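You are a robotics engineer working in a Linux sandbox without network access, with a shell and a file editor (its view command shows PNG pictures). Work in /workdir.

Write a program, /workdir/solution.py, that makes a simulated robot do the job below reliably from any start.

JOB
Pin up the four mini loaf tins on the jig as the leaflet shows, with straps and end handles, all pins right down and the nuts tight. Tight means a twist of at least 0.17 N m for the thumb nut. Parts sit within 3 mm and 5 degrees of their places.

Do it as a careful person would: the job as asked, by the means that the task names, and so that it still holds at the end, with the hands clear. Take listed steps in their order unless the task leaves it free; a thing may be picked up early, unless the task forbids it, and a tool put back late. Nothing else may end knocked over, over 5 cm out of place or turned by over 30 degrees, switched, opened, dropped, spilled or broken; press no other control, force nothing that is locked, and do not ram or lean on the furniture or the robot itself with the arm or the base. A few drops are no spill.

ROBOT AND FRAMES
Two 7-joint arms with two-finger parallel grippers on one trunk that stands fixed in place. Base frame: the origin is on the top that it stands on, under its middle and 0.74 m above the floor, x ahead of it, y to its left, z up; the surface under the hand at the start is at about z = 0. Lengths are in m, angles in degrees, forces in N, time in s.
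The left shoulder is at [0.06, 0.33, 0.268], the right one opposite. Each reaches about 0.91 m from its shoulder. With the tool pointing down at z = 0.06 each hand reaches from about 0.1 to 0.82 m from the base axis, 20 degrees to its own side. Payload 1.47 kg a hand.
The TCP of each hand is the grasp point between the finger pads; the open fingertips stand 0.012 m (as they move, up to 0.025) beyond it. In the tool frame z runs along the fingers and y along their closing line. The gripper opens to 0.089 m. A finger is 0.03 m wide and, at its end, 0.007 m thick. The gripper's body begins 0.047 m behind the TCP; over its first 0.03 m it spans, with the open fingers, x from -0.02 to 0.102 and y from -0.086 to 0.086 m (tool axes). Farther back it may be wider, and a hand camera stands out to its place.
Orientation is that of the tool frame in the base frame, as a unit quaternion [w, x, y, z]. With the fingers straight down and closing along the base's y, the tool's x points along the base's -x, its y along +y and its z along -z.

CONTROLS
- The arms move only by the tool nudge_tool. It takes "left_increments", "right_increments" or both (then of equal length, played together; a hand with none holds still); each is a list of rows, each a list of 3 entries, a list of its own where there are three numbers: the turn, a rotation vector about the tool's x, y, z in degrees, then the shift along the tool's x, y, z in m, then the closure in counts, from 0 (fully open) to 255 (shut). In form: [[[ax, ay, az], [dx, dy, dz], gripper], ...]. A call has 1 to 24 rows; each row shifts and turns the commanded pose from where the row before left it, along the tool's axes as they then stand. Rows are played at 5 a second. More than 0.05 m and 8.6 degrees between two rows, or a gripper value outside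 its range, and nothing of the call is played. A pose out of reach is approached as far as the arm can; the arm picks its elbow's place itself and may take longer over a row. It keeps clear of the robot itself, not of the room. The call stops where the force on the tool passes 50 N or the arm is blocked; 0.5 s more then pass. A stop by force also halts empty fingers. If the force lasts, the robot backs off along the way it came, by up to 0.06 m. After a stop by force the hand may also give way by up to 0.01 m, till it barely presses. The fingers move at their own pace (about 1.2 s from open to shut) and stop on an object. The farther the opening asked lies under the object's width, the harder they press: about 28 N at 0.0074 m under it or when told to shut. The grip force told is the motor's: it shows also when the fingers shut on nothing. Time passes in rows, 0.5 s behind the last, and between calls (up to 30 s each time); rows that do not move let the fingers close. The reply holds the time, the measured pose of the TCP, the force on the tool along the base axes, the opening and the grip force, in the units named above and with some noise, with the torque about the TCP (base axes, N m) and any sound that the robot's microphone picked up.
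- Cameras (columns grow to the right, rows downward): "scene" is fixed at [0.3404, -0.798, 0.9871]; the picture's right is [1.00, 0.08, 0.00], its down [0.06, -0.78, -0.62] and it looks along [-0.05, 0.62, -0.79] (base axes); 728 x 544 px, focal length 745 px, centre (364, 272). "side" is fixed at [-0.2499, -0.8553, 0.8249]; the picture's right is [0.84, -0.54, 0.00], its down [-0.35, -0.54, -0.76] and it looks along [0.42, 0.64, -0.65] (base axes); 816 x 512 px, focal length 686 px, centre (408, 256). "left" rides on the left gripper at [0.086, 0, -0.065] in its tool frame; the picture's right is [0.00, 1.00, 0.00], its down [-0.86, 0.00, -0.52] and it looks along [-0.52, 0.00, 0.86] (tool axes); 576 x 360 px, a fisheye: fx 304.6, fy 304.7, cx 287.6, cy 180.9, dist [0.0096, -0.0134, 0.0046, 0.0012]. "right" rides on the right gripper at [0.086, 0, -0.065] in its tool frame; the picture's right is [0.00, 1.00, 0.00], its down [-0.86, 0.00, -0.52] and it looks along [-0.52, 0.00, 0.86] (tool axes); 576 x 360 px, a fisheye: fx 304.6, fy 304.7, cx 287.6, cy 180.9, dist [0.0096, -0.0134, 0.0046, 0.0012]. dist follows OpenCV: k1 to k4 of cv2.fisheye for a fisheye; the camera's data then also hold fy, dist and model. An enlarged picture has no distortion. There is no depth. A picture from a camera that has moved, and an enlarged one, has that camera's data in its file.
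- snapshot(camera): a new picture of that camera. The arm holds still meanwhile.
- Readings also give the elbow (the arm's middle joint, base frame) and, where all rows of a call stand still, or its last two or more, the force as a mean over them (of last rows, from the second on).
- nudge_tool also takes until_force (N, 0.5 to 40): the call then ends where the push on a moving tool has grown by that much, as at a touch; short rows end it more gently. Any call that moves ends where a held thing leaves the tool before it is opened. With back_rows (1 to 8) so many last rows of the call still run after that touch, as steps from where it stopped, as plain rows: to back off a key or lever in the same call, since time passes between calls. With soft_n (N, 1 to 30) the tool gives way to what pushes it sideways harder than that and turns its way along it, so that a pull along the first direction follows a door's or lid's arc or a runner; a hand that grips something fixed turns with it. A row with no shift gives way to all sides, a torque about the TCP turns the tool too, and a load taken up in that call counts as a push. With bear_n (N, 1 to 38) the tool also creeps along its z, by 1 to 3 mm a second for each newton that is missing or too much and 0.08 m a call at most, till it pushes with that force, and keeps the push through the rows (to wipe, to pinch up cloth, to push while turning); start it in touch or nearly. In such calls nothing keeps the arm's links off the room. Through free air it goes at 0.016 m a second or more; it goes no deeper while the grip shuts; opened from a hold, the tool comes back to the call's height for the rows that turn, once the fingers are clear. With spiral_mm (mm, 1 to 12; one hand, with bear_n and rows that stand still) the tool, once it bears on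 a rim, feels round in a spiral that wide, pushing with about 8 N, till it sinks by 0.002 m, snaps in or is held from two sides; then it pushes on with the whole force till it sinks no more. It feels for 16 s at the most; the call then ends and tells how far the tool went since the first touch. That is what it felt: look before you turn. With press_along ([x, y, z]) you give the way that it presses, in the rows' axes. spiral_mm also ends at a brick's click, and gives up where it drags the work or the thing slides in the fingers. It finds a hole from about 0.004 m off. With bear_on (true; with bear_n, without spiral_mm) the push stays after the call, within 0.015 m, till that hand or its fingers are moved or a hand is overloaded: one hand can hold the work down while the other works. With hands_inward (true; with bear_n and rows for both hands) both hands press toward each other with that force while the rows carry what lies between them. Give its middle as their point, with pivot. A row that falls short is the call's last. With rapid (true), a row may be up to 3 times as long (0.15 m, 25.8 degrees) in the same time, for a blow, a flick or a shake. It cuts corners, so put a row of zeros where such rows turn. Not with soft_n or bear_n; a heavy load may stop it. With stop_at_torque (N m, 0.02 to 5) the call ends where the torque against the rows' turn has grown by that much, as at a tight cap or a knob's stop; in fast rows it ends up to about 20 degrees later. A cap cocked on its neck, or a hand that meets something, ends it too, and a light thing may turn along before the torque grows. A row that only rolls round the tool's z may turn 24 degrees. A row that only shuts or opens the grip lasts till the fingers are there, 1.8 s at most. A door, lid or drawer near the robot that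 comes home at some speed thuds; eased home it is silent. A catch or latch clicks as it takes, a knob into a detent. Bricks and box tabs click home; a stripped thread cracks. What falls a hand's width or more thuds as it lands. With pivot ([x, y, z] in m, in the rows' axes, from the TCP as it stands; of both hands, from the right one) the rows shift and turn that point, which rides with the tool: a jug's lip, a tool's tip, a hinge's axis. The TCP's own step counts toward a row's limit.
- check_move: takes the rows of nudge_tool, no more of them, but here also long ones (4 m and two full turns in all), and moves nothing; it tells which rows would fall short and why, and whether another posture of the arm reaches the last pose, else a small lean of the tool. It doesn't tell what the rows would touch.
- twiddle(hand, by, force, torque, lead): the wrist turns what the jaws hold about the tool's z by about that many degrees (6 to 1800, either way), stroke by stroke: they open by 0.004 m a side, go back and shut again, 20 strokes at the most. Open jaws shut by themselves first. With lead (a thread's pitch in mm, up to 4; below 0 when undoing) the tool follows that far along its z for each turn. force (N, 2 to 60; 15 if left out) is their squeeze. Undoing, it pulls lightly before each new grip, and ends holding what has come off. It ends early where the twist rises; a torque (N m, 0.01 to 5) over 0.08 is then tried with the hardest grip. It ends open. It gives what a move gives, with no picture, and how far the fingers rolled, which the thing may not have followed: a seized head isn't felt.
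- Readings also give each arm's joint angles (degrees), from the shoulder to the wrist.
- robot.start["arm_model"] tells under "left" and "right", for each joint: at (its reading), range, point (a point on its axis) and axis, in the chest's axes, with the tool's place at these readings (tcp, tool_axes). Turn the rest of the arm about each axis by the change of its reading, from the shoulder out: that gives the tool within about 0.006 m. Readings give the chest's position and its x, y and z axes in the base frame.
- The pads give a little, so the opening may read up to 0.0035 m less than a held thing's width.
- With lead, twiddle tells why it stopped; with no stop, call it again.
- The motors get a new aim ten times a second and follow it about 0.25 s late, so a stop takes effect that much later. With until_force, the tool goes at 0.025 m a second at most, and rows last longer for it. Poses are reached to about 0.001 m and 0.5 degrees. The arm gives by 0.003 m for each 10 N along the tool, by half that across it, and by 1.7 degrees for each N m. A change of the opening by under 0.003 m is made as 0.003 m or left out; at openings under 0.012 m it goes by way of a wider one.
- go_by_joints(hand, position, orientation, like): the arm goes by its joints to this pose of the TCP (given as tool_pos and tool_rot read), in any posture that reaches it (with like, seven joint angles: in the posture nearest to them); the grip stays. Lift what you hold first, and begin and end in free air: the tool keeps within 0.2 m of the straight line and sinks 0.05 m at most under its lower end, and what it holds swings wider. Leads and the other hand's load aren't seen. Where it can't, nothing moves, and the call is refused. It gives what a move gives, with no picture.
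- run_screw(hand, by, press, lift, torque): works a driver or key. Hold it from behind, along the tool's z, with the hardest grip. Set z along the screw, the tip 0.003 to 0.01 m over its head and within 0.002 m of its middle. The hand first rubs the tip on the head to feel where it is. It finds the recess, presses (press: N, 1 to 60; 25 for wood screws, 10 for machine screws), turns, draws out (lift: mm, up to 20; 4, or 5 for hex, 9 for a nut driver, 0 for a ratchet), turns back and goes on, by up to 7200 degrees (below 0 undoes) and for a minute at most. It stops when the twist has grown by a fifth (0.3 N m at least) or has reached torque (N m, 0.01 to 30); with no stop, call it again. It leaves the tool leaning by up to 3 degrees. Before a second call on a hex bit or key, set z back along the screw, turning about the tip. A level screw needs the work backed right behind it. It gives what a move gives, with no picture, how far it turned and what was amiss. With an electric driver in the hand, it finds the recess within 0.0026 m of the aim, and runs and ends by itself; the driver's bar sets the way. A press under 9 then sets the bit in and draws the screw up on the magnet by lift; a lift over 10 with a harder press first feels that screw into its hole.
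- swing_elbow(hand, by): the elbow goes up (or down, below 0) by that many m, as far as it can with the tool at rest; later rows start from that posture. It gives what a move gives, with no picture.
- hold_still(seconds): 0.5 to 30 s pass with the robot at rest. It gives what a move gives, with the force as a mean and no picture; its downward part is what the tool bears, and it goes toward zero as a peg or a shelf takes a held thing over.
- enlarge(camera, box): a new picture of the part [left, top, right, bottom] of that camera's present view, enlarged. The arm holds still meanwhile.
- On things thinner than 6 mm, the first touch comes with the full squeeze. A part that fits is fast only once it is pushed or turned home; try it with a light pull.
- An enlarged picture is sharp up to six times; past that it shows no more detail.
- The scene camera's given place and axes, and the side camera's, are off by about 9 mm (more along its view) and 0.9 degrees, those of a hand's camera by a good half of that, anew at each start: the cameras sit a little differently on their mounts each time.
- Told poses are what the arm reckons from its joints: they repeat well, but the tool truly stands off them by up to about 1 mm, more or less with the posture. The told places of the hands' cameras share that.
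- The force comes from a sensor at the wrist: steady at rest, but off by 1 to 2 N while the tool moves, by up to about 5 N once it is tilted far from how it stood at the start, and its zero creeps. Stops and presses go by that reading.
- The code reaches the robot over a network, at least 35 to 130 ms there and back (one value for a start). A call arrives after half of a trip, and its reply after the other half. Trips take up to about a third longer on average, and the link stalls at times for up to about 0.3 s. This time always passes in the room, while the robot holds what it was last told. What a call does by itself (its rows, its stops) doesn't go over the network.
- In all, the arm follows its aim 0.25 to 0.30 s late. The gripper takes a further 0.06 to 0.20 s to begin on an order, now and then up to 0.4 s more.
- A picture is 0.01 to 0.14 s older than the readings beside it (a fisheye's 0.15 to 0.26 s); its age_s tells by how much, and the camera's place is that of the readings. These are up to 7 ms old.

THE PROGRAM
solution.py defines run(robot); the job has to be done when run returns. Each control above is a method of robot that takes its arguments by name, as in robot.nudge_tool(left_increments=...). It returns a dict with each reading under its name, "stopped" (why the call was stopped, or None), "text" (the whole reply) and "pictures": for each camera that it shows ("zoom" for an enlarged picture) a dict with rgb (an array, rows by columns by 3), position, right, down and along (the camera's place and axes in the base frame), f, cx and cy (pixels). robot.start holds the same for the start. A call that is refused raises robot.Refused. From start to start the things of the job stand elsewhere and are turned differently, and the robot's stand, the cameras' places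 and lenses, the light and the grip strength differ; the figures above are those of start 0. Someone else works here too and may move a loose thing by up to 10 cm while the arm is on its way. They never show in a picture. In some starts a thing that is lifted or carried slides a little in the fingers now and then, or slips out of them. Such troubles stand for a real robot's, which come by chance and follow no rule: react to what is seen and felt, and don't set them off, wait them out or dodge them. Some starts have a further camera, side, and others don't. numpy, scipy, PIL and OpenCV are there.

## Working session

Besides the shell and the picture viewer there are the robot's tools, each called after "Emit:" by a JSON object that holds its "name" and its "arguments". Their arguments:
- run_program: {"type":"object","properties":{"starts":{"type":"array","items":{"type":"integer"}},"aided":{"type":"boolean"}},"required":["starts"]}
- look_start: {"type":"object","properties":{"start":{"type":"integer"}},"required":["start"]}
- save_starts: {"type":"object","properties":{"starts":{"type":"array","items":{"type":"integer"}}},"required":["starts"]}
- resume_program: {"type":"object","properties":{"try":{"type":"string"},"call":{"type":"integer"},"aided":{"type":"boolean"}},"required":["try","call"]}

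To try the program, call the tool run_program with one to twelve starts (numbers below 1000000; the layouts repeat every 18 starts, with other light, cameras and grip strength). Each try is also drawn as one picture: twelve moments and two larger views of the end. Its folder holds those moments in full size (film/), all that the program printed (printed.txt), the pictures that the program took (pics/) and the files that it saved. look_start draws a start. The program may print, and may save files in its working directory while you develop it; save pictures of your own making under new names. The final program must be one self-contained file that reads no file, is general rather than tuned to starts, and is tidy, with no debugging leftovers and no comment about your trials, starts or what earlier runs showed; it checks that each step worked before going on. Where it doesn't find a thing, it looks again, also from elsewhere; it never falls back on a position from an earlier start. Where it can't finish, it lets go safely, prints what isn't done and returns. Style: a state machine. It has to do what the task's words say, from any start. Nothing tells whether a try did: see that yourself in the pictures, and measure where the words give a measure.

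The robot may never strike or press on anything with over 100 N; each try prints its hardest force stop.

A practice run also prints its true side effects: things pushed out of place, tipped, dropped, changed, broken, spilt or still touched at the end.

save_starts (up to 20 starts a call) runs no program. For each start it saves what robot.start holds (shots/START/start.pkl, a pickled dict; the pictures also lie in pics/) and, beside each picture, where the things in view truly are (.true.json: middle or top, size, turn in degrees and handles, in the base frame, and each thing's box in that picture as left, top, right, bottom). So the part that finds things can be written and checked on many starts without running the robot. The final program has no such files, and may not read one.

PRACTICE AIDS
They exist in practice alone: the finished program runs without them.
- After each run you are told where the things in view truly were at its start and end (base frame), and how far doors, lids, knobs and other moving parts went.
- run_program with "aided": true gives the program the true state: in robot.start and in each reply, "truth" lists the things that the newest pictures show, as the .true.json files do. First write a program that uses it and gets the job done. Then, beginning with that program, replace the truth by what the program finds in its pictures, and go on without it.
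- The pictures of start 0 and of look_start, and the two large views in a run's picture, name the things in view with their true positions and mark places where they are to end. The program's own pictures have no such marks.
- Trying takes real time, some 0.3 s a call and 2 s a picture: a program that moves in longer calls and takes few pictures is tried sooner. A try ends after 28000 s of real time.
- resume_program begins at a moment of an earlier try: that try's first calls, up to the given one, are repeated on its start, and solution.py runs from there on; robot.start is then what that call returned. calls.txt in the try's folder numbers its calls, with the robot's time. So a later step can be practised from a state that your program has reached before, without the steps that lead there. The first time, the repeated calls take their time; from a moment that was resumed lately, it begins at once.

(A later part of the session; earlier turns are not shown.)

```bash
cd /workdir; cat src/25_arm.py src/30_hand.py src/40_jig.py src/45_room.py
```

```text
# ---------------------------------------------------------------------------
# Where an arm's links go
# ---------------------------------------------------------------------------


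class Arm:
    def __init__(self, start, side):
        model = start["arm_model"][side]
        chest = np.array(start["chest position"])
        self.zero = np.array(model["at"])
        self.limits = np.array(model["range"])
        self.points = np.array(model["point"]) + chest
        self.axes = np.array(model["axis"])
        self.tool = pose(model["tcp"] + chest)
        self.tool[:3, :3] = np.transpose(model["tool_axes"])

    def forward(self, angles):
        """A point on each joint's axis, the axes, and the tool's pose."""
        turns = Rotation.from_rotvec(self.axes * (angles - self.zero)[:, None], degrees=True)
        chain, points, axes = np.eye(4), [], []
        for turn, point, axis in zip(turns.as_matrix(), self.points, self.axes):
            points.append(apply(chain, point))
            axes.append(chain[:3, :3] @ axis)
            link = np.eye(4)
            link[:3, :3], link[:3, 3] = turn, point - turn @ point
            chain = chain @ link
        return np.array(points), np.array(axes), chain @ self.tool

    def follow(self, angles, tools):
        """The postures along tool poses; the arm moves its joints as little as it can."""
        angles, postures = np.array(angles), []
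        for goal in tools:
            for _ in range(2):
                points, axes, tool = self.forward(angles)
                slopes = np.vstack([np.cross(axes, tool[:3, 3] - points).T, axes.T])
                error = np.r_[goal[:3, 3] - tool[:3, 3], np.radians(turn_of(goal @ inverse(tool)))]
                angles = angles + np.degrees(
                    slopes.T @ np.linalg.solve(slopes @ slopes.T + 1e-4 * np.eye(6), error))
            postures.append(angles)
        return np.array(postures)

    def balls(self, angles):
        """Balls (x, y, z, radius) round the forearm, which bulges outward."""
        points, axes, _ = self.forward(angles)
        elbow, wrist, out = points[3], points[5], axes[3] * np.sign(points[0, 1])
        return np.array([(*elbow + 0.095 * out, 0.048), (*elbow - 0.02 * out, 0.06),
                         (*wrist + 0.27 * axes[4] * np.sign(axes[4] @ (elbow - wrist)) + 0.08 * out, 0.048),
                         (*wrist + 0.065 * axes[5] * np.sign(points[0, 1]), 0.042), (*wrist, 0.075)])


# ---------------------------------------------------------------------------
# One arm with its gripper and camera
# ---------------------------------------------------------------------------

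OPEN = 0.089
WRIST = (0, 0, -0.25)


class Hand:
    def __init__(self, robot, side):
        self.robot = robot
        self.side = side
        self.reading = robot.start
        self.lens = robot.start["pictures"][side]
        self.arm = Arm(robot.start, side)
        self.shoulder = self.arm.points[0, :2]
        self.mount = CAMERA_MOUNT
        self.jig = None
        self.closure = self.counts(self.read("width"))
        self.aim = self.measured()
        self.samples = 1

    # -- readings ------------------------------------------------------------

    def read(self, name):
        return self.reading[f"{self.side}_{name}"]

    def measured(self):
        w, x, y, z = self.read("tool_rot")
        return pose(self.read("tool_pos"), Rotation.from_quat([x, y, z, w]).as_rotvec(degrees=True))

    def radius(self, place):
        return np.linalg.norm(place[:2, 3] - self.shoulder)

    def heading(self, place):
        return bearing(place[:2, 3] - self.shoulder)

    def twist(self, tool):
        """Roughly the last joint's angle that a tool pose needs."""
        return wrap(yaw_of(tool) - self.heading(tool))

    def twist_now(self):
        joint = self.read("joint angles")[6] * (1 if self.side == "left" else -1)
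        return joint + wrap(self.twist(self.aim) - joint)

    # -- paths ---------------------------------------------------------------

    def path(self, stops, step, turn_step, start=None):
        """Poses through the stops, in steps of at most these sizes."""
        poses = []
        start, twist = (self.aim, self.twist_now()) if start is None else (start, self.twist(start))
        for goal in stops:
            turn = wrap(yaw_of(goal) - yaw_of(start))
            swing = wrap(self.heading(goal) - self.heading(start))
            if abs(twist + turn - swing) > 180 and abs(turn) + abs(swing) > 25:
                turn -= 360 * np.sign(twist + turn - swing)
            twist += turn - swing
            poses += self.leg(start, goal, turn, step, turn_step)
            start = goal
        return poses or [start]

    def leg(self, start, goal, turn, step, turn_step):
        """The wrist goes straight, but round the arm's own foot."""
        axes = pose(turn=turn_of(start))
        lean = turn_of(inverse(flat(0, 0, 0, turn) @ axes) @ goal)
        first, last = (apply(end, WRIST)[:2] - self.shoulder for end in (start, goal))
        least = min(np.linalg.norm(first), np.linalg.norm(last), 0.27)

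        def between(share):
            tool = flat(0, 0, 0, share * turn) @ axes @ pose(turn=share * lean)
            wrist = first + share * (last - first)
            wrist *= max(1, least / np.linalg.norm(wrist))
            return shifted(tool, *(self.shoulder + wrist - apply(tool, WRIST)[:2]),
                           start[2, 3] + share * (goal[2, 3] - start[2, 3]))

        track = np.array([between(share)[:3, 3] for share in np.linspace(0, 1, 9)])
        length = 8 * np.linalg.norm(np.diff(track, axis=0), axis=1).max()
        count = int(np.ceil(max(length / step, (abs(turn) + np.linalg.norm(lean)) / turn_step) - 1e-6))
        return [between((k + 1) / count) for k in range(count)]

    def rows(self, poses):
        steps = [inverse(a) @ b for a, b in zip([self.aim] + poses, poses)]
        return [[turn_of(s).tolist(), s[:3, 3].tolist(), self.closure] for s in steps]

    def reaches(self, stops):
        """Asks the robot whether the arm gets through these poses."""
        for coarseness in (1, 1.5, 2.2):
            poses = self.path(stops, 0.12 * coarseness, 50 * coarseness)
            if len(poses) <= 24:
                try:
                    reply = self.robot.check_move(**{f"{self.side}_increments": self.rows(poses)})
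                except self.robot.Refused:
                    return False
                return "fall short" not in reply["text"]
        return False

    # -- moves ---------------------------------------------------------------

    def play(self, poses, **options):
        """Plays poses as rows and keeps track of the commanded pose; returns
        why the robot stopped, or None."""
        for first in range(0, len(poses), 24):
            batch, start = poses[first:first + 24], self.aim
            self.reading = self.robot.nudge_tool(
                **{f"{self.side}_increments": self.rows(batch)}, **options)
            stopped, measured = self.reading["stopped"], self.measured()
            way = batch[-1][:3, 3] - start[:3, 3]
            if stopped and "row's line" in stopped and np.linalg.norm(way[:2]) < 0.003:
                share = np.clip((measured[2, 3] - start[2, 3]) / (way[2] + 1e-9), 0, 1)
                self.aim = at_height(batch[min(int(share * len(batch)), len(batch) - 1)], measured[2, 3])
            elif stopped or "bear_n" in options or "soft_n" in options:
                self.adopt()
            else:
                self.aim = batch[-1]
            if stopped:
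                return stopped
        return None

    def adopt(self):
        self.aim, self.samples = self.measured(), 1

    def move(self, *stops, step=0.04, settle=0):
        """A move through free air."""
        poses = self.path(stops, step, 8.0)
        stopped = self.play(poses + poses[-1:] * settle)
        error = inverse(self.aim) @ self.measured()
        if stopped or np.linalg.norm(error[:3, 3]) > 0.004 or np.linalg.norm(turn_of(error)) > 2:
            self.adopt()
            raise Setback(f"the {self.side} arm did not get there ({stopped or 'out of reach'})")
        # The joints move in small steps; averaging finds the commanded pose.
        self.samples = min(self.samples + 1, 5)
        self.aim = self.aim @ pose(error[:3, 3] / self.samples, turn_of(error) / self.samples)

    def raise_elbow(self):
        """Brings the elbow back over the line from the shoulder to the wrist."""
        points = self.arm.forward(np.array(self.read("joint angles")))[0]
        line_of_arm = points[5, :2] - self.shoulder
        across = np.array([-line_of_arm[1], line_of_arm[0]]) / np.linalg.norm(line_of_arm)
        if abs((points[3, :2] - self.shoulder) @ across) > 0.04:
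            try:
                self.reading = self.robot.swing_elbow(hand=self.side, by=0.2)
            except self.robot.Refused:
                pass

    def feel(self, goal, force, step=0.003):
        """Moves straight until a touch; returns how far short of the goal it ended."""
        self.play(self.path([goal], step, 2.0), until_force=force)
        return np.linalg.norm(goal[:3, 3] - self.aim[:3, 3])

    @staticmethod
    def counts(opening):
        return int(np.clip(round((0.0892 - opening) / 0.000352), 0, 255))

    def open_to(self, opening):
        if self.closure != self.counts(opening):
            self.closure = self.counts(opening)
            self.play([self.aim])

    def shut(self):
        self.closure = 255
        self.play([self.aim])
        return self.read("width")

    # -- camera --------------------------------------------------------------

    def view_of(self, picture):
        axes = np.eye(4)
        axes[:3, :3] = np.stack([picture["right"], picture["down"], picture["along"]], -1)
        tool = pose(self.read("tool_pos"), turn_of(axes @ inverse(CAMERA_MOUNT)))
        return View(picture, tool, self.mount)

    def snapshot(self):
        return self.view_of(self.robot.snapshot(camera=self.side)["pictures"][self.side])

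    def look(self, points, margin=12):
        """An enlarged picture that takes in the given points."""
        pixels = project(self.lens, apply(inverse(self.measured() @ self.mount), points))
        size = np.array(self.lens["rgb"].shape[1::-1])
        low, high = np.clip(pixels.min(0) - margin, 0, size), np.clip(pixels.max(0) + margin, 0, size)
        side = np.minimum(max(*(high - low), 100), size)
        corner = np.clip((low + high - side) / 2, 0, size - side)
        box = [int(v) for v in (*corner, *(corner + side))]
        return self.view_of(self.robot.enlarge(camera=self.side, box=box)["pictures"]["zoom"])


# ---------------------------------------------------------------------------
# The jig.  Its frame lies on the bench under its middle: x across it, away
# from the robot, y along it.
# ---------------------------------------------------------------------------

FORMER_TOP = 0.057
FORMERS = (-0.117, -0.039, 0.039, 0.117)
ROWS = (-0.032, 0.032)
STUDS = (-0.176, 0.176)
FORMER_HOLES = np.array([(x, y, FORMER_TOP) for y in FORMERS for x in ROWS])
FORMER_HOLE_RADIUS = 0.0028


def spot_jig(view):
    """The jig's rough pose from its row of bright wooden blocks: (pose, match)."""
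    step = 0.004
    x, y = np.meshgrid(np.arange(-0.06, 0.061, step), np.arange(-0.2, 0.201, step))
    pattern = np.zeros(x.shape, np.float32)
    for middle, half in [(f, 0.019) for f in FORMERS] + [(s, 0.013) for s in STUDS]:
        pattern[(abs(y - middle) <= half) & (abs(x) <= 0.047)] = 1
    pattern = cv2.GaussianBlur(pattern, (0, 0), 1)
    best = None, -1
    for yaw in range(-90, 90, 2):
        colours, points, seen = view.plan(flat(*view.eye[:2], FORMER_TOP, yaw), 0.6, 0.6, step)
        glow = np.exp(colours[..., 0] / 2) * (colours[..., 1] + colours[..., 2])
        glow = np.where(seen, glow, np.median(glow[seen])).astype(np.float32)
        match = cv2.matchTemplate(glow, pattern, cv2.TM_CCOEFF_NORMED)
        match[cv2.matchTemplate(np.float32(seen), np.ones_like(pattern), cv2.TM_CCORR)
              < 0.9 * pattern.size] = 0
        row, column = np.unravel_index(match.argmax(), match.shape)
        if match[row, column] > best[1]:
            middle = points[row + pattern.shape[0] // 2, column + pattern.shape[1] // 2]
            best = flat(*middle[:2], 0, yaw), match[row, column]
    return best


def sight_former_holes(view, jig, reach):
    """The formers' holes in a picture, as (place on the jig, pixel) pairs."""
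    sightings = []
    for hole in FORMER_HOLES:
        point = apply(jig, hole)
        if view.shows(view.pixels(point), 8) and clear_of_fingers(view, point):
            place, score = locate(view, circle(0, 0, 0, FORMER_HOLE_RADIUS), pose(point), reach)
            if score > 0.7:
                sightings.append((hole, view.pixels(place[:3, 3])))
    return sightings


def clear_of_fingers(view, points, opening=OPEN):
    """Whether the lines of sight to points pass the fingers."""
    eye = apply(inverse(view.tool), view.eye)
    rays = apply(inverse(view.tool), points) - eye
    x, y, z = np.moveaxis(eye + np.linspace(0.3, 1, 30).reshape(-1, *[1] * rays.ndim) * rays, -1, 0)
    tip = fingertip_reach(opening)
    thickness = 0.009 + np.clip(tip - 0.02 - z, 0, 0.03)
    return ~((abs(x) < 0.017) & (z < tip + 0.001)
             & (abs(y) > opening / 2 - 0.001) & (abs(y) < opening / 2 + thickness)).any(0)


def solve_mount(shots, jig):
    """The camera's true mount and the jig's pose from sightings of its holes:
    (mount, jig, typical misfit)."""
    spread = np.array([0.006] * 3 + [0.8] * 3 + [0.03, 0.03, 0.001, 5])

    def unpack(values):
        v = values * spread
        return pose(v[:3]) @ CAMERA_MOUNT @ pose(turn=v[3:6]), jig @ flat(*v[6:])

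    def misfits(values):
        mount, place = unpack(values)
        result = []
        for view, sightings in shots:
            holes, pixels = (np.array(column) for column in zip(*sightings))
            points = apply(inverse(view.tool @ mount) @ place, holes)
            result.append(((project(view.lens, points) - pixels) * points[:, 2:] / view.lens["f"]).ravel())
        return np.concatenate(result)

    solution = least_squares(lambda v: np.r_[misfits(v) / 0.0002, v], np.zeros(10),
                             loss="soft_l1", f_scale=2.0)
    return (*unpack(solution.x), np.sqrt(np.mean(misfits(solution.x) ** 2)))


# ---------------------------------------------------------------------------
# Keeping clear of the room
# ---------------------------------------------------------------------------


def clearance(balls, jig):
    """Least distance between balls (x, y, z, radius) and the jig, the bench,
    the leaflet behind the straps, the bowls beside it and the two walls."""
    x, y, z = apply(inverse(jig), balls[:, :3]).T
    distances = [np.max([abs(x) - 0.055, abs(y) - 0.195, z - 0.08], 0),
                 z,
                 np.max([0.865 * (0.195 + 0.58 * z - x), abs(y) - 0.215, z - 0.265], 0),
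                 np.max([0.26 - x, z - 0.06], 0),
                 0.385 - x,
                 0.55 - y]
    return (np.min(distances, 0) - balls[:, 3]).min()


def hand_balls(tool, opening):
    """Balls round the camera, the gripper's body and the wrist."""
    side = 0.025 + opening / 2
    balls = np.array([(0.086, 0, -0.065, 0.024), (0.05, 0, -0.1, 0.025), (-0.04, 0, -0.125, 0.036),
                      (0, side, -0.064, 0.018), (0, -side, -0.064, 0.018),
                      (0, 0, -0.11, 0.05), (0, 0, -0.2, 0.055), (0, 0, -0.3, 0.07)])
    return np.c_[apply(tool, balls[:, :3]), balls[:, 3]]


def passable(hand, stops, opening, jig):
    """Whether hand and arm get through the stops without touching the room."""
    tools = hand.path(stops, 0.06, 15)
    postures = hand.arm.follow(hand.read("joint angles"), tools)
    for track, margin in (([hand_balls(tool, opening) for tool in tools], 0.003),
                          ([hand.arm.balls(angles) for angles in postures], 0.012)):
        room = [clearance(balls, jig) for balls in track]
        if min(room) < min(margin, room[0] - 0.002):
            return False
    return hand.reaches(stops)


def strain(hand, tool):
    """A cost that grows as a pose nears the limits of the arm."""
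    radius = hand.radius(tool @ pose(WRIST))
    return (25 * max(0.25 - radius, 0) + 25 * max(radius - 0.62, 0)
            + (hand.twist(tool) / 180) ** 4)


def route(hand, start, goal, opening, jig):
    """Stops from one pose to another, as low as the things on the bench allow."""
    for height in (0.16, 0.21, 0.28):
        ends = [at_height(end, max(end[2, 3], height)) for end in (start, goal)]
        way = hand.path(ends[1:], 0.04, 15, ends[0])
        if clearance(np.vstack([hand_balls(tool, opening) for tool in way]), jig) > 0.008:
            break
    return [*ends, goal]


def viewpoints(hand, target, distance):
    """Tool poses whose camera looks at a target, the handiest first."""
    found = []
    for turn in range(-135, 136, 45):
        for tilt in (0, 15):
            axes = fingers_down((0, 0, 0), hand.heading(flat(*target)) + turn, tilt)
            tool = pose(target - apply(axes @ CAMERA_MOUNT, (0, -0.1 * distance, distance))) @ axes
            cramped = 10 * max(0.33 - hand.radius(tool @ pose(WRIST)), 0)
            found.append((strain(hand, tool) + cramped + abs(turn) / 400 - tilt / 100, tool))
    return [tool for _, tool in sorted(found, key=lambda entry: entry[0])]
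```

```bash
cd /workdir; cat w/probe.py w/logrobot.py w/rd.py w/mont.py w/lay.py; nproc; free -g
```

```text
import pickle, time
np.set_printoptions(precision=4,suppress=True,linewidth=200)
class Probe:
    def __init__(s, robot):
        s.robot=robot; s.hands=[Hand(robot,'left'),Hand(robot,'right')]; s.jig=None; s.active=None; s.truth={}
        s.note(robot.start)
    def note(s,d):
        for o in d.get('truth') or []:
            if 'centre' in o: s.truth[(o['name'],tuple(o['centre']))]=o
    def park(s,hand):
        goal=fingers_down((*(hand.shoulder+(0.32,-0.03*np.sign(hand.shoulder[1]))),0.52),0)
        hand.raise_elbow()
        hand.move(at_height(hand.aim,max(hand.aim[2,3],0.3)),goal)
    def use(s,hand):
        if s.active is not hand:
            s.park(s.hands[1-s.hands.index(hand)]); s.active=hand
    def travel(s,hand,goal,check=True):
        stops=route(hand,hand.aim,goal,hand.read('width'),s.jig)
        if check and not passable(hand,stops,hand.read('width'),s.jig): return False
        hand.move(*stops,settle=2); return True
    def look_at(s,hand,target,distance,skip=0):
        for tool in viewpoints(hand,np.array(target),distance)[skip:skip+8]:
            if clearance(hand_balls(tool,hand.read('width')),s.jig)>0.02 and s.travel(hand,tool):
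                print('  view',np.round(target,3),tool[:3,3],round(yaw_of(tool)),round(lean_of(tool))); return hand.snapshot()
        print('no viewpoint',target)
    def calibrate(s,hand):
        s.use(hand); jig=s.jig; shots=[]
        views=[(130,0,0.14,0),(45,0,0.13,0.08),(-45,0,0.14,-0.08),(-130,0,0.13,0),(-90,25,0.16,0.06),(-30,0,0.19,-0.05)]
        if hand.twist_now()<0: views=[(-a,*b) for a,*b in views]
        for turn,tilt,height,y in views:
            axes=fingers_down((0,0,0),hand.heading(jig)+turn,tilt)
            tool=pose(apply(jig,(0,y,FORMER_TOP))-apply(axes,(0,0,height-FORMER_TOP)))@axes
            if not s.travel(hand,tool): print('skip',turn); continue
            view=hand.look(apply(jig,FORMER_HOLES),30)
            sight=sight_former_holes(view,jig,0.024 if len(shots)<2 else 0.008)
            if len(sight)>=3:
                shots.append((view,sight)); hand.mount,jig,rms=solve_mount(shots,at_height(jig,0))
                print(hand.side,len(sight),(hand.mount-CAMERA_MOUNT)[:3,3]*1000,turn_of(inverse(CAMERA_MOUNT)@hand.mount),jig[:3,3],round(yaw_of(jig),2),round(rms*1000,3))
            else: print('no holes',len(sight))
        hand.jig=s.jig=jig
    def main(s):
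        L,R=s.hands
        s.use(L)
        for y in (L.aim[1,3],):
            tool=fingers_down((0.4,min(y,0.45),0.36),0,12)
            L.move(tool,settle=1)
            s.jig,m=spot_jig(L.snapshot()); print('jig',s.jig[:2,3],yaw_of(s.jig),m,L.reading['t'])
        s.calibrate(L); print('t',L.reading['t'])
        for t,d in (((0.0,0.3,0.04),0.38),((-0.17,0.25,0.04),0.33),((0.14,0,0.02),0.33)):
            s.look_at(L,apply(s.jig,t),d)
        H=L
        if s.jig[1,3]<0.12:
            s.calibrate(R); H=R
        for t,d in (((0.15,-0.3,0.0),0.28),((-0.04,-0.3,0.04),0.22),((0.0,-0.3,0.0),0.4)):
            s.look_at(H,apply(s.jig,t),d)
        for e in s.robot.log: s.note(e[2])
        for (n,c),o in sorted(s.truth.items(),reverse=True):
            if n=='mini loaf tin':
                part=flat(c[0],c[1],0,o['yaw']+90); op=0.068
                grips=[(abs(t)/30+abs(x)*30,(f,t,x),fingers_down((x,0,0.0225+0.012*abs(np.sin(np.radians(t)))*0.5),f,t)@pose((0,0,-0.0235))) for f in (0,180) for t in (0,15,30,45,-15) for x in (0,0.025,-0.025)]
                seats=[s.jig@flat(0,0.039,0.018,a) for a in (0,180)]
            elif n=='end handle':
                part=flat(c[0],c[1],0,o['yaw']-90)@pose((0,-0.003,0)); op=0.016
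                grips=[(abs(t)/15,(f,t,0),fingers_down((0,0.0178,0.0055+0.015*abs(np.sin(np.radians(t)))),f,t)@pose((0,0,-0.0255))) for f in (0,180) for t in (0,15,-15)]
                seats=[s.jig@flat(0,0.176,0.0625,0),s.jig@flat(0,-0.176,0.0625,180)]
            else: continue
            done=False
            ranked={h:sorted(((cost+strain(h,part@g)+strain(h,st@g)+200*max(0,0.012-clearance(hand_balls(part@g,op),s.jig)),tag,g,st) for cost,tag,g in grips for st in seats),key=lambda e:e[0]) for h in s.hands if h.jig is not None}
            for h in sorted(ranked,key=lambda h:ranked[h][0][0]):
                s.use(h); h.open_to(op); h.raise_elbow(); bad=set()
                for cost,tag,g,st in ranked[h]:
                    if tag in bad or len(bad)>=12 or clearance(hand_balls(part@g,op),s.jig)<0.003: continue
                    pick=part@g; hover=pick@pose((0,0,-0.07)); put=st@g
                    n0=len(s.robot.log); go=route(h,h.aim,hover,op,s.jig)
                    if not passable(h,go+[pick],op,s.jig): bad.add(tag); print('    no',h.side,tag,round(cost,2),s.robot.log[-1][2]['text'][:130].replace('\n',' ') if len(s.robot.log)>n0 else 'room'); continue
                    h.move(*go,settle=2)
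                    ok=passable(h,[pick,hover]+route(h,hover,put,op,s.jig),op,s.jig)
                    print(n,c,'r %.3f'%h.radius(part),h.side,tag,round(cost,2),'clear %.3f'%clearance(hand_balls(pick,op),s.jig),'carry',ok,h.read('joint angles'),h.read('elbow'))
                    if not ok: continue
                    h.look(apply(part,[(x,y,z) for x in (-.065,.065) for y in (-.04,.04) for z in (0,0.04)])); done=True; break
                if done: break
            if not done: print('CANNOT',n,c)
        print('t',s.active.reading['t'])
def run(robot):
    robot=LogRobot(robot)
    import sys,traceback
    sys.stdout=open('out.txt','w')
    try: Probe(robot).main()
    except Exception: traceback.print_exc(file=sys.stdout)
    finally: robot.save(); sys.stdout.close(); sys.stdout=sys.__stdout__
class LogRobot:
    def __init__(s,r):
        s.r=r; s.start=r.start; s.Refused=r.Refused; s.log=[('start',{},s.strip(r.start),time.time())]
    def strip(s,d):
        d=dict(d); d['pictures']={k:{a:(b if a!='rgb' else cv2.imencode('.png',b)[1]) for a,b in p.items()} for k,p in d.get('pictures',{}).items()}; return d
    def __getattr__(s,n):
        def f(**k):
            d=getattr(s.r,n)(**k); s.log.append((n,k,s.strip(d),time.time())); return d
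        return f
    def save(s): pickle.dump(s.log,open('log.pkl','wb'))
import pickle, numpy as np, cv2
from scipy.spatial.transform import Rotation as Rot
np.set_printoptions(precision=4,suppress=True,linewidth=200)
def q2R(q): return Rot.from_quat([q[1],q[2],q[3],q[0]]).as_matrix()
def load(path):
    log=pickle.load(open(path,'rb'))
    for e in log:
        for p in e[2].get('pictures',{}).values(): p['rgb']=cv2.imdecode(p['rgb'],1)
    return log
def proj(c,P,dr=(0,0,0),dt=(0,0,0)):
    C=Rot.from_matrix(np.array([c['right'],c['down'],c['along']]).T).as_matrix()
    Mnom=Rot.from_euler('zxy',[90,0,-31.13],degrees=True).as_matrix()
    pos=c['position']+C@Mnom.T@np.array(dt); C=C@Rot.from_rotvec(dr,degrees=True).as_matrix()
    q=(P-pos)@C
    if c.get('model')=='fisheye':
        r=np.hypot(q[...,0],q[...,1]); th=np.arctan2(r,q[...,2]); k=c['dist']
        d=th*(1+k[0]*th**2+k[1]*th**4+k[2]*th**6+k[3]*th**8)/np.maximum(r,1e-9)
        return np.stack([c['f']*q[...,0]*d+c['cx'],c['fy']*q[...,1]*d+c['cy']],-1)
    return np.stack([c['f']*q[...,0]/q[...,2]+c['cx'],c['f']*q[...,1]/q[...,2]+c['cy']],-1)
def ortho(c,x0,x1,y0,y1,z,res,grid=0.05,**k):
    X,Y=np.meshgrid(np.arange(x0,x1,res),np.arange(y1,y0,-res))
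    uv=proj(c,np.stack([X,Y,np.full_like(X,z)],-1),**k).astype(np.float32)
    im=cv2.remap(c['rgb'],uv[...,0],uv[...,1],cv2.INTER_LINEAR)
    if grid:
        for x in np.arange(np.ceil(x0/grid)*grid,x1,grid):
            u=int(round((x-x0)/res)); im[::4,min(u,im.shape[1]-1)]=(0,255,0); cv2.putText(im,'%.3g'%round(x,4),(u+2,10),0,0.35,(255,255,0))
        for y in np.arange(np.ceil(y0/grid)*grid,y1,grid):
            v=int(round((y1-y)/res)); im[min(v,im.shape[0]-1),::4]=(0,255,0); cv2.putText(im,'%.3g'%round(y,4),(2,v-2),0,0.35,(255,255,0))
    return im
def save(n,im): cv2.imwrite(n,np.ascontiguousarray(im[...,::-1]))
def pic(path):
    import json
    c={k:(np.array(v) if isinstance(v,list) else v) for k,v in json.load(open(path[:-4]+'.json')).items()}; c['rgb']=cv2.imread(path)[...,::-1].copy(); return c
import sys
from PIL import Image, ImageDraw
out,cols,scale=sys.argv[1],int(sys.argv[2]),float(sys.argv[3]); fs=sys.argv[4:]
ims=[Image.open(f).convert('RGB') for f in fs]
ims=[i.resize((int(i.width*scale),int(i.height*scale)),Image.LANCZOS) for i in ims]
w=max(i.width for i in ims);h=max(i.height for i in ims)
W=Image.new('RGB',(w*cols,h*((len(ims)+cols-1)//cols)))
d=ImageDraw.Draw(W)
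for k,i in enumerate(ims):
    W.paste(i,((k%cols)*w,(k//cols)*h)); d.text(((k%cols)*w+3,(k//cols)*h+3),'/'.join(fs[k].split('/')[-3::2]),fill=(255,255,0))
W.save(out)
import pickle,json,glob,numpy as np
np.set_printoptions(precision=3,suppress=True,linewidth=200)
for i in range(18):
    d=pickle.load(open(f'shots/{i}/start.pkl','rb'))
    th={}
    for f in glob.glob(f'shots/{i}/pics/*.true.json'):
        t=json.load(open(f))
        t=t if isinstance(t,list) else t.get('things',t)
        for o in t:
            p=o.get('centre'); th[(o['name'],tuple(p))]=o
    print(i,'L',d['left_tool_pos'],'R',d['right_tool_pos'],np.array(d['right_tool_rot']),list(d['pictures']))
    for (n,p),o in sorted(th.items()):
        if 'tin' in n and 'mini' in n or 'handle' in n: print('    ',n,p,o.get('turn',o.get('yaw')),'rL %.3f rR %.3f'%(np.hypot(p[0]-.06,p[1]-.33),np.hypot(p[0]-.06,p[1]+.33)))
2
               total        used        free      shared  buff/cache   available
Mem:               3           0           3           0           0           3
Swap:              0           0           0
```

```bash
cd /workdir; cat w/base.py w/exp.py | head -300; python3 w/lay.py
```

```text
import numpy as np, cv2, pickle, time
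from scipy.spatial.transform import Rotation as Rot
from PIL import Image

def q2R(q): return Rot.from_quat([q[1],q[2],q[3],q[0]]).as_matrix()
def down(yaw=0.0, pitch=0.0):
    R0=np.diag([-1.,1,-1])
    return Rot.from_euler('z',yaw,degrees=True).as_matrix()@Rot.from_euler('y',pitch,degrees=True).as_matrix()@R0
class Arm:
    def __init__(s,robot,side):
        s.r=robot; s.side=side; s.last=robot.start; s.sync(); s.g=0
    def sync(s):
        s.p=np.array(s.last[s.side+'_tool_pos']); s.R=q2R(s.last[s.side+'_tool_rot'])
    def rows(s,p,R,step=0.04,astep=8,g=None):
        g=s.g if g is None else g
        rv=Rot.from_matrix(s.R.T@R).as_rotvec(degrees=True)
        n=max(1,int(np.ceil(np.linalg.norm(p-s.p)/step)),int(np.ceil(np.linalg.norm(rv)/astep)))
        rows=[];Rc=s.R
        for i in range(n):
            rows.append([(rv/n).tolist(),(Rc.T@(p-s.p)/n).tolist(),g])
            Rc=Rc@Rot.from_rotvec(rv/n,degrees=True).as_matrix()
        return rows
    def go(s,p,R=None,step=0.04,g=None,**kw):
        p=np.array(p,float); R=s.R if R is None else R
        rows=s.rows(p,R,step,g=g)
        if g is not None: s.g=g
        for i in range(0,len(rows),24):
            s.last=s.r.nudge_tool(**{s.side+'_increments':rows[i:i+24]},**kw)
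            if s.last['stopped']: print('stopped',s.last['stopped']); break
        s.sync()
        print(s.side,'go',p,'->',s.p,s.last['t'],list(s.last.get('pictures',{})))
        return s.last
import numpy as np, cv2, pickle, time
from scipy.spatial.transform import Rotation as Rot
np.set_printoptions(precision=4,suppress=True,linewidth=200)
UP=np.array([0,0,1.])
def rz(a): return Rot.from_euler('z',a,degrees=True).as_matrix()
def wrap(a,p=360.): return (a+p/2)%p-p/2
def frame(psi,tilt=0.): return rz(psi)@Rot.from_euler('y',-tilt,degrees=True).as_matrix()@np.diag([1.,-1,-1])
def facing(R): return np.degrees(np.arctan2(R[0,1],-R[1,1]))
def q2R(q): return Rot.from_quat([q[1],q[2],q[3],q[0]]).as_matrix()
class Hand:
    def __init__(s,robot,side,g=0):
        s.robot=robot; s.side=side; s.last=robot.start; s.g=g
        s.sh=np.array([0.06,0.33 if side=='left' else -0.33]); s.sync()
    def rd(s,k): return s.last[s.side+'_'+k]
    def sync(s): s.p=np.array(s.rd('tool_pos')); s.R=q2R(s.rd('tool_rot')); s.n=1
    def head(s,p): d=p[:2]-s.sh; return np.degrees(np.arctan2(d[1],d[0]))
    def path(s,p,R,step,astep=8):
        j7=s.rd('joint angles')[6]*(1 if s.side=='left' else -1)
        a0=facing(s.R); h0=s.head(s.p); h1=s.head(p)
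        rel0=j7+wrap(a0-h0-j7); rel1=wrap(facing(R)-h1); turn=h1-h0+rel1-rel0
        if abs(wrap(turn))<20: turn=wrap(turn)
        L0=rz(-a0)@s.R; L1=rz(-facing(R))@R; rv=Rot.from_matrix(L0.T@L1).as_rotvec()
        n=max(1,int(np.ceil(max(np.linalg.norm(p-s.p)/step,np.hypot(turn,np.degrees(np.linalg.norm(rv)))/astep))))
        rmin=min(np.linalg.norm(p[:2]-s.sh),np.linalg.norm(s.p[:2]-s.sh),0.25)
        out=[]
        for t in np.arange(1,n+1)/n:
            q=s.p+t*(p-s.p); d=q[:2]-s.sh; r=np.linalg.norm(d)
            if r<rmin-0.005: q[:2]=s.sh+d/r*rmin
            out.append((q,rz(a0+t*turn)@L0@Rot.from_rotvec(t*rv).as_matrix()))
        return out
    def rows(s,poses):
        rows=[];p,R=s.p,s.R
        for q,S in poses:
            rows.append([Rot.from_matrix(R.T@S).as_rotvec(degrees=True).tolist(),(R.T@(q-p)).tolist(),s.g]); p,R=q,S
        return rows
    def go(s,p,R=None,step=0.035,tag='',**kw):
        p=np.array(p,float); R=s.R if R is None else R
        poses=s.path(p,R,step)
        for i in range(0,len(poses),24):
            s.last=s.robot.nudge_tool(**{s.side+'_increments':s.rows(poses[i:i+24])},**kw)
            s.p,s.R=poses[i:i+24][-1]
            if s.last['stopped']: break
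        s.after(kw,tag); return s.last
    def after(s,kw,tag):
        m=np.array(s.rd('tool_pos')); err=m-s.p
        if s.last['stopped'] or 'bear_n' in kw or np.linalg.norm(err)>0.003: s.sync()
        else:
            s.n=min(s.n+1,4); s.p=s.p+err/s.n
            s.R=s.R@Rot.from_rotvec(Rot.from_matrix(s.R.T@q2R(s.rd('tool_rot'))).as_rotvec()/s.n).as_matrix()
        if tag or np.linalg.norm(err)>0.003 or s.last['stopped']: s.show(tag,err)
    def show(s,tag,err=0):
        extra=[k+(': '+str(v) if v is not True else '') for k,v in s.last.items() if not any(k.startswith(x) for x in ('left_','right_','chest','text','truth','pictures','stopped')) and k!='t' and 'joints allow' not in k]
        print(tag,'t',s.last['t'],s.rd('tool_pos'),'err',np.round(np.array(err)*1000,1),'F',s.rd('wrist_force'),'M',s.rd('moment'),'w',s.rd('width'),s.rd('grip_force'),s.last['stopped'] or '',extra or '')
    def still(s,n=1,tag='',**kw):
        s.last=s.robot.nudge_tool(**{s.side+'_increments':[[[0,0,0],[0,0,0],s.g]]*n},**kw); s.after(kw,tag); return s.last
    def grip(s,w,tag=''):
        s.g=int(np.clip(round((0.0892-w)/0.000352),0,255)) if w>0 else 255
        return s.still(1,tag)
    def zoom(s,box=(138,60,438,360)): return s.robot.enlarge(camera=s.side,box=list(box))
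0 L [0.317, -0.0449, 0.3689] R [0.1867, -0.7099, 0.3304] [0.001 0.    1.    0.001] ['scene', 'right', 'left', 'side']
     end handle (0.418, -0.294, 0.009) -114.0 rL 0.719 rR 0.360
     end handle (0.493, -0.36, 0.009) -90.0 rL 0.815 rR 0.434
     mini loaf tin (0.055, 0.139, 0.021) -73.0 rL 0.191 rR 0.469
     mini loaf tin (0.237, 0.362, 0.021) 168.0 rL 0.180 rR 0.714
     mini loaf tin (0.317, 0.203, 0.021) -100.0 rL 0.287 rR 0.592
     mini loaf tin (0.407, 0.342, 0.021) 24.0 rL 0.347 rR 0.756
1 L [0.3836, 0.0814, 0.3338] R [0.3946, -0.2411, 0.2886] [ 0.     0.     1.    -0.001] ['scene', 'right', 'left', 'side']
     end handle (0.415, -0.327, 0.009) -101.0 rL 0.747 rR 0.355
     end handle (0.478, -0.229, 0.009) -82.0 rL 0.698 rR 0.430
     mini loaf tin (0.094, 0.236, 0.021) 98.0 rL 0.100 rR 0.567
     mini loaf tin (0.25, 0.453, 0.021) 32.0 rL 0.226 rR 0.806
     mini loaf tin (0.381, 0.308, 0.021) -80.0 rL 0.322 rR 0.714
     mini loaf tin (0.459, 0.402, 0.021) -82.0 rL 0.405 rR 0.834
2 L [0.4489, 0.1128, 0.2752] R [0.3781, -0.2657, 0.3364] [0.    0.002 1.    0.001] ['scene', 'right', 'left', 'side']
     end handle (0.43, -0.183, 0.009) -105.0 rL 0.633 rR 0.398
     end handle (0.487, -0.288, 0.009) -102.0 rL 0.751 rR 0.429
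     mini loaf tin (0.138, 0.209, 0.021) 155.0 rL 0.144 rR 0.545
     mini loaf tin (0.24, 0.46, 0.021) 104.0 rL 0.222 rR 0.810
     mini loaf tin (0.403, 0.305, 0.021) -114.0 rL 0.344 rR 0.722
     mini loaf tin (0.414, 0.451, 0.021) -95.0 rL 0.374 rR 0.857
3 L [0.38, 0.5158, 0.3131] R [0.3904, 0.0313, 0.2998] [0. 0. 1. 0.] ['scene', 'right', 'left', 'side']
     end handle (0.456, 0.199, 0.009) 57.0 rL 0.417 rR 0.661
     end handle (0.472, 0.075, 0.009) -88.0 rL 0.485 rR 0.578
     mini loaf tin (0.073, 0.749, 0.021) -122.0 rL 0.419 rR 1.079
     mini loaf tin (0.087, 0.578, 0.021) -55.0 rL 0.249 rR 0.908
     mini loaf tin (0.345, 0.815, 0.021) -82.0 rL 0.563 rR 1.180
     mini loaf tin (0.375, 0.727, 0.021) -86.0 rL 0.507 rR 1.103
4 L [0.3836, 0.452, 0.3084] R [0.3154, 0.054, 0.379] [ 0.001 -0.001  1.     0.   ] ['scene', 'right', 'left', 'side']
     end handle (0.447, -0.018, 0.009) -96.0 rL 0.520 rR 0.497
     end handle (0.473, -0.094, 0.009) -74.0 rL 0.592 rR 0.476
     mini loaf tin (0.142, 0.693, 0.021) 137.0 rL 0.372 rR 1.026
     mini loaf tin (0.166, 0.509, 0.021) -8.0 rL 0.208 rR 0.846
     mini loaf tin (0.293, 0.665, 0.021) -82.0 rL 0.408 rR 1.022
     mini loaf tin (0.369, 0.503, 0.021) -104.0 rL 0.354 rR 0.888
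5 L [0.3753, 0.1106, 0.3221] R [0.3915, -0.2471, 0.3363] [0.    0.001 1.    0.   ] ['scene', 'right', 'left', 'side']
     end handle (0.454, -0.315, 0.009) -106.0 rL 0.756 rR 0.394
     end handle (0.478, -0.179, 0.009) -82.0 rL 0.659 rR 0.444
     mini loaf tin (0.185, 0.274, 0.021) 122.0 rL 0.137 rR 0.617
     mini loaf tin (0.248, 0.408, 0.021) -111.0 rL 0.204 rR 0.762
     mini loaf tin (0.337, 0.303, 0.021) -86.0 rL 0.278 rR 0.691
     mini loaf tin (0.458, 0.476, 0.021) 62.0 rL 0.424 rR 0.899
6 L [0.3712, 0.5013, 0.3525] R [0.3892, 0.0443, 0.3332] [0.    0.001 1.    0.   ] ['scene', 'right', 'left', 'side']
     end handle (0.45, -0.115, 0.009) -104.0 rL 0.592 rR 0.445
     end handle (0.489, -0.017, 0.009) -98.0 rL 0.552 rR 0.531
     mini loaf tin (0.099, 0.616, 0.021) 91.0 rL 0.289 rR 0.947
     mini loaf tin (0.165, 0.496, 0.021) -89.0 rL 0.196 rR 0.833
     mini loaf tin (0.29, 0.657, 0.021) 128.0 rL 0.400 rR 1.013
     mini loaf tin (0.36, 0.532, 0.021) -65.0 rL 0.362 rR 0.913
7 L [0.3635, 0.5276, 0.3276] R [0.3899, 0.0344, 0.3257] [0. 0. 1. 0.] ['scene', 'right', 'left', 'side']
     end handle (0.43, 0.164, 0.009) -95.0 rL 0.406 rR 0.617
     end handle (0.47, 0.073, 0.009) -68.0 rL 0.484 rR 0.575
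     mini loaf tin (0.132, 0.665, 0.021) 164.0 rL 0.343 rR 0.998
     mini loaf tin (0.166, 0.842, 0.021) 109.0 rL 0.523 rR 1.177
     mini loaf tin (0.348, 0.735, 0.021) -68.0 rL 0.497 rR 1.103
     mini loaf tin (0.399, 0.869, 0.021) 99.0 rL 0.637 rR 1.246
8 L [0.4062, 0.4724, 0.3288] R [0.3847, 0.0759, 0.3468] [0.001 0.001 1.    0.   ] ['scene', 'right', 'left', 'side']
     end handle (0.421, 0.184, 0.009) -94.0 rL 0.389 rR 0.628
     end handle (0.466, 0.078, 0.009) -80.0 rL 0.478 rR 0.576
     mini loaf tin (0.135, 0.677, 0.021) -122.0 rL 0.355 rR 1.010
     mini loaf tin (0.174, 0.817, 0.021) -158.0 rL 0.500 rR 1.153
     mini loaf tin (0.398, 0.873, 0.021) 27.0 rL 0.640 rR 1.250
     mini loaf tin (0.443, 0.734, 0.021) -97.0 rL 0.557 rR 1.131
9 L [0.3509, 0.3654, 0.3773] R [0.4626, 0.0141, 0.2792] [0. 0. 1. 0.] ['scene', 'right', 'left', 'side']
     end handle (0.435, 0.083, 0.009) -76.0 rL 0.449 rR 0.558
     end handle (0.502, 0.18, 0.009) -79.0 rL 0.467 rR 0.675
     mini loaf tin (0.124, 0.64, 0.021) -41.0 rL 0.317 rR 0.972
     mini loaf tin (0.252, 0.883, 0.021) -176.0 rL 0.585 rR 1.228
     mini loaf tin (0.384, 0.709, 0.021) -77.0 rL 0.499 rR 1.088
     mini loaf tin (0.394, 0.882, 0.021) -41.0 rL 0.645 rR 1.257
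10 L [0.3777, 0.3927, 0.3699] R [0.3912, 0.0027, 0.3789] [0. 0. 1. 0.] ['scene', 'right', 'left', 'side']
     end handle (0.483, 0.092, 0.009) -100.0 rL 0.485 rR 0.598
     end handle (0.499, 0.187, 0.009) -71.0 rL 0.462 rR 0.678
     mini loaf tin (0.091, 0.717, 0.021) 1.0 rL 0.388 rR 1.047
     mini loaf tin (0.212, 0.847, 0.021) 123.0 rL 0.539 rR 1.187
     mini loaf tin (0.32, 0.715, 0.021) -88.0 rL 0.465 rR 1.077
     mini loaf tin (0.394, 0.848, 0.021) 76.0 rL 0.616 rR 1.224
11 L [0.3872, 0.059, 0.316] R [0.38, -0.2648, 0.3144] [0.    0.003 1.    0.002] ['scene', 'right', 'left', 'side']
     end handle (0.432, -0.227, 0.009) -80.0 rL 0.670 rR 0.386
     end handle (0.436, -0.327, 0.009) -65.0 rL 0.757 rR 0.376
     mini loaf tin (0.098, 0.213, 0.021) 77.0 rL 0.123 rR 0.544
     mini loaf tin (0.223, 0.396, 0.021) -107.0 rL 0.176 rR 0.744
     mini loaf tin (0.425, 0.484, 0.021) -141.0 rL 0.396 rR 0.892
     mini loaf tin (0.458, 0.328, 0.021) -111.0 rL 0.398 rR 0.769
12 L [0.4363, 0.5025, 0.3582] R [0.4619, 0.0292, 0.286] [0.    0.001 1.    0.   ] ['scene', 'right', 'left', 'side']
     end handle (0.431, -0.135, 0.009) -77.0 rL 0.595 rR 0.419
     end handle (0.489, -0.028, 0.009) -106.0 rL 0.559 rR 0.525
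     mini loaf tin (0.087, 0.635, 0.021) -44.0 rL 0.306 rR 0.965
     mini loaf tin (0.162, 0.504, 0.021) -119.0 rL 0.202 rR 0.840
     mini loaf tin (0.289, 0.719, 0.021) -78.0 rL 0.451 rR 1.074
     mini loaf tin (0.31, 0.537, 0.021) -105.0 rL 0.325 rR 0.902
13 L [0.3478, 0.5025, 0.3805] R [0.3189, 0.0355, 0.3782] [-0.001  0.002  1.     0.001] ['scene', 'right', 'left', 'side']
     end handle (0.436, 0.101, 0.009) -92.0 rL 0.440 rR 0.572
     end handle (0.49, 0.182, 0.009) -121.0 rL 0.455 rR 0.669
     mini loaf tin (0.077, 0.626, 0.021) -42.0 rL 0.296 rR 0.956
     mini loaf tin (0.247, 0.754, 0.021) -76.0 rL 0.463 rR 1.100
     mini loaf tin (0.321, 0.86, 0.021) -112.0 rL 0.591 rR 1.218
     mini loaf tin (0.41, 0.717, 0.021) -98.0 rL 0.522 rR 1.104
14 L [0.3167, 0.0501, 0.3716] R [0.3848, -0.2568, 0.3532] [0.    0.001 1.    0.   ] ['scene', 'right', 'left', 'side']
     end handle (0.483, -0.243, 0.009) -89.0 rL 0.712 rR 0.432
     end handle (0.495, -0.312, 0.009) -74.0 rL 0.775 rR 0.435
     mini loaf tin (0.188, 0.432, 0.021) 116.0 rL 0.164 rR 0.773
     mini loaf tin (0.225, 0.338, 0.021) -91.0 rL 0.165 rR 0.688
     mini loaf tin (0.32, 0.481, 0.021) -171.0 rL 0.301 rR 0.852
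     mini loaf tin (0.377, 0.31, 0.021) -102.0 rL 0.318 rR 0.714
15 L [0.3482, 0.5019, 0.2914] R [0.39, 0.036, 0.3] [0. 0. 1. 0.] ['scene', 'right', 'left', 'side']
     end handle (0.421, 0.211, 0.009) -84.0 rL 0.380 rR 0.650
     end handle (0.459, 0.126, 0.009) -75.0 rL 0.448 rR 0.606
     mini loaf tin (0.133, 0.703, 0.021) -66.0 rL 0.380 rR 1.036
     mini loaf tin (0.214, 0.845, 0.021) -77.0 rL 0.538 rR 1.185
     mini loaf tin (0.394, 0.895, 0.021) -99.0 rL 0.656 rR 1.270
     mini loaf tin (0.479, 0.742, 0.021) -91.0 rL 0.588 rR 1.151
16 L [0.3627, 0.4626, 0.3239] R [0.3909, 0.0234, 0.3715] [0.    0.001 1.    0.   ] ['scene', 'right', 'left', 'side']
     end handle (0.438, 0.123, 0.009) -120.0 rL 0.431 rR 0.590
     end handle (0.443, 0.203, 0.009) 83.0 rL 0.404 rR 0.656
     mini loaf tin (0.075, 0.612, 0.021) 13.0 rL 0.282 rR 0.942
     mini loaf tin (0.221, 0.809, 0.021) -132.0 rL 0.505 rR 1.150
     mini loaf tin (0.393, 0.731, 0.021) 115.0 rL 0.521 rR 1.112
     mini loaf tin (0.449, 0.868, 0.021) -127.0 rL 0.664 rR 1.260
17 L [0.3919, 0.4768, 0.3611] R [0.4629, 0.0044, 0.3002] [0.001 0.    1.    0.   ] ['scene', 'right', 'left', 'side']
     end handle (0.309, -0.063, 0.009) -74.0 rL 0.465 rR 0.365
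     end handle (0.475, 0.105, 0.009) -97.0 rL 0.472 rR 0.601
     mini loaf tin (0.079, 0.566, 0.021) -122.0 rL 0.237 rR 0.896
     mini loaf tin (0.21, 0.748, 0.021) 145.0 rL 0.444 rR 1.088
     mini loaf tin (0.341, 0.75, 0.021) 47.0 rL 0.505 rR 1.116
     mini loaf tin (0.36, 0.627, 0.021) -78.0 rL 0.422 rR 1.003
```

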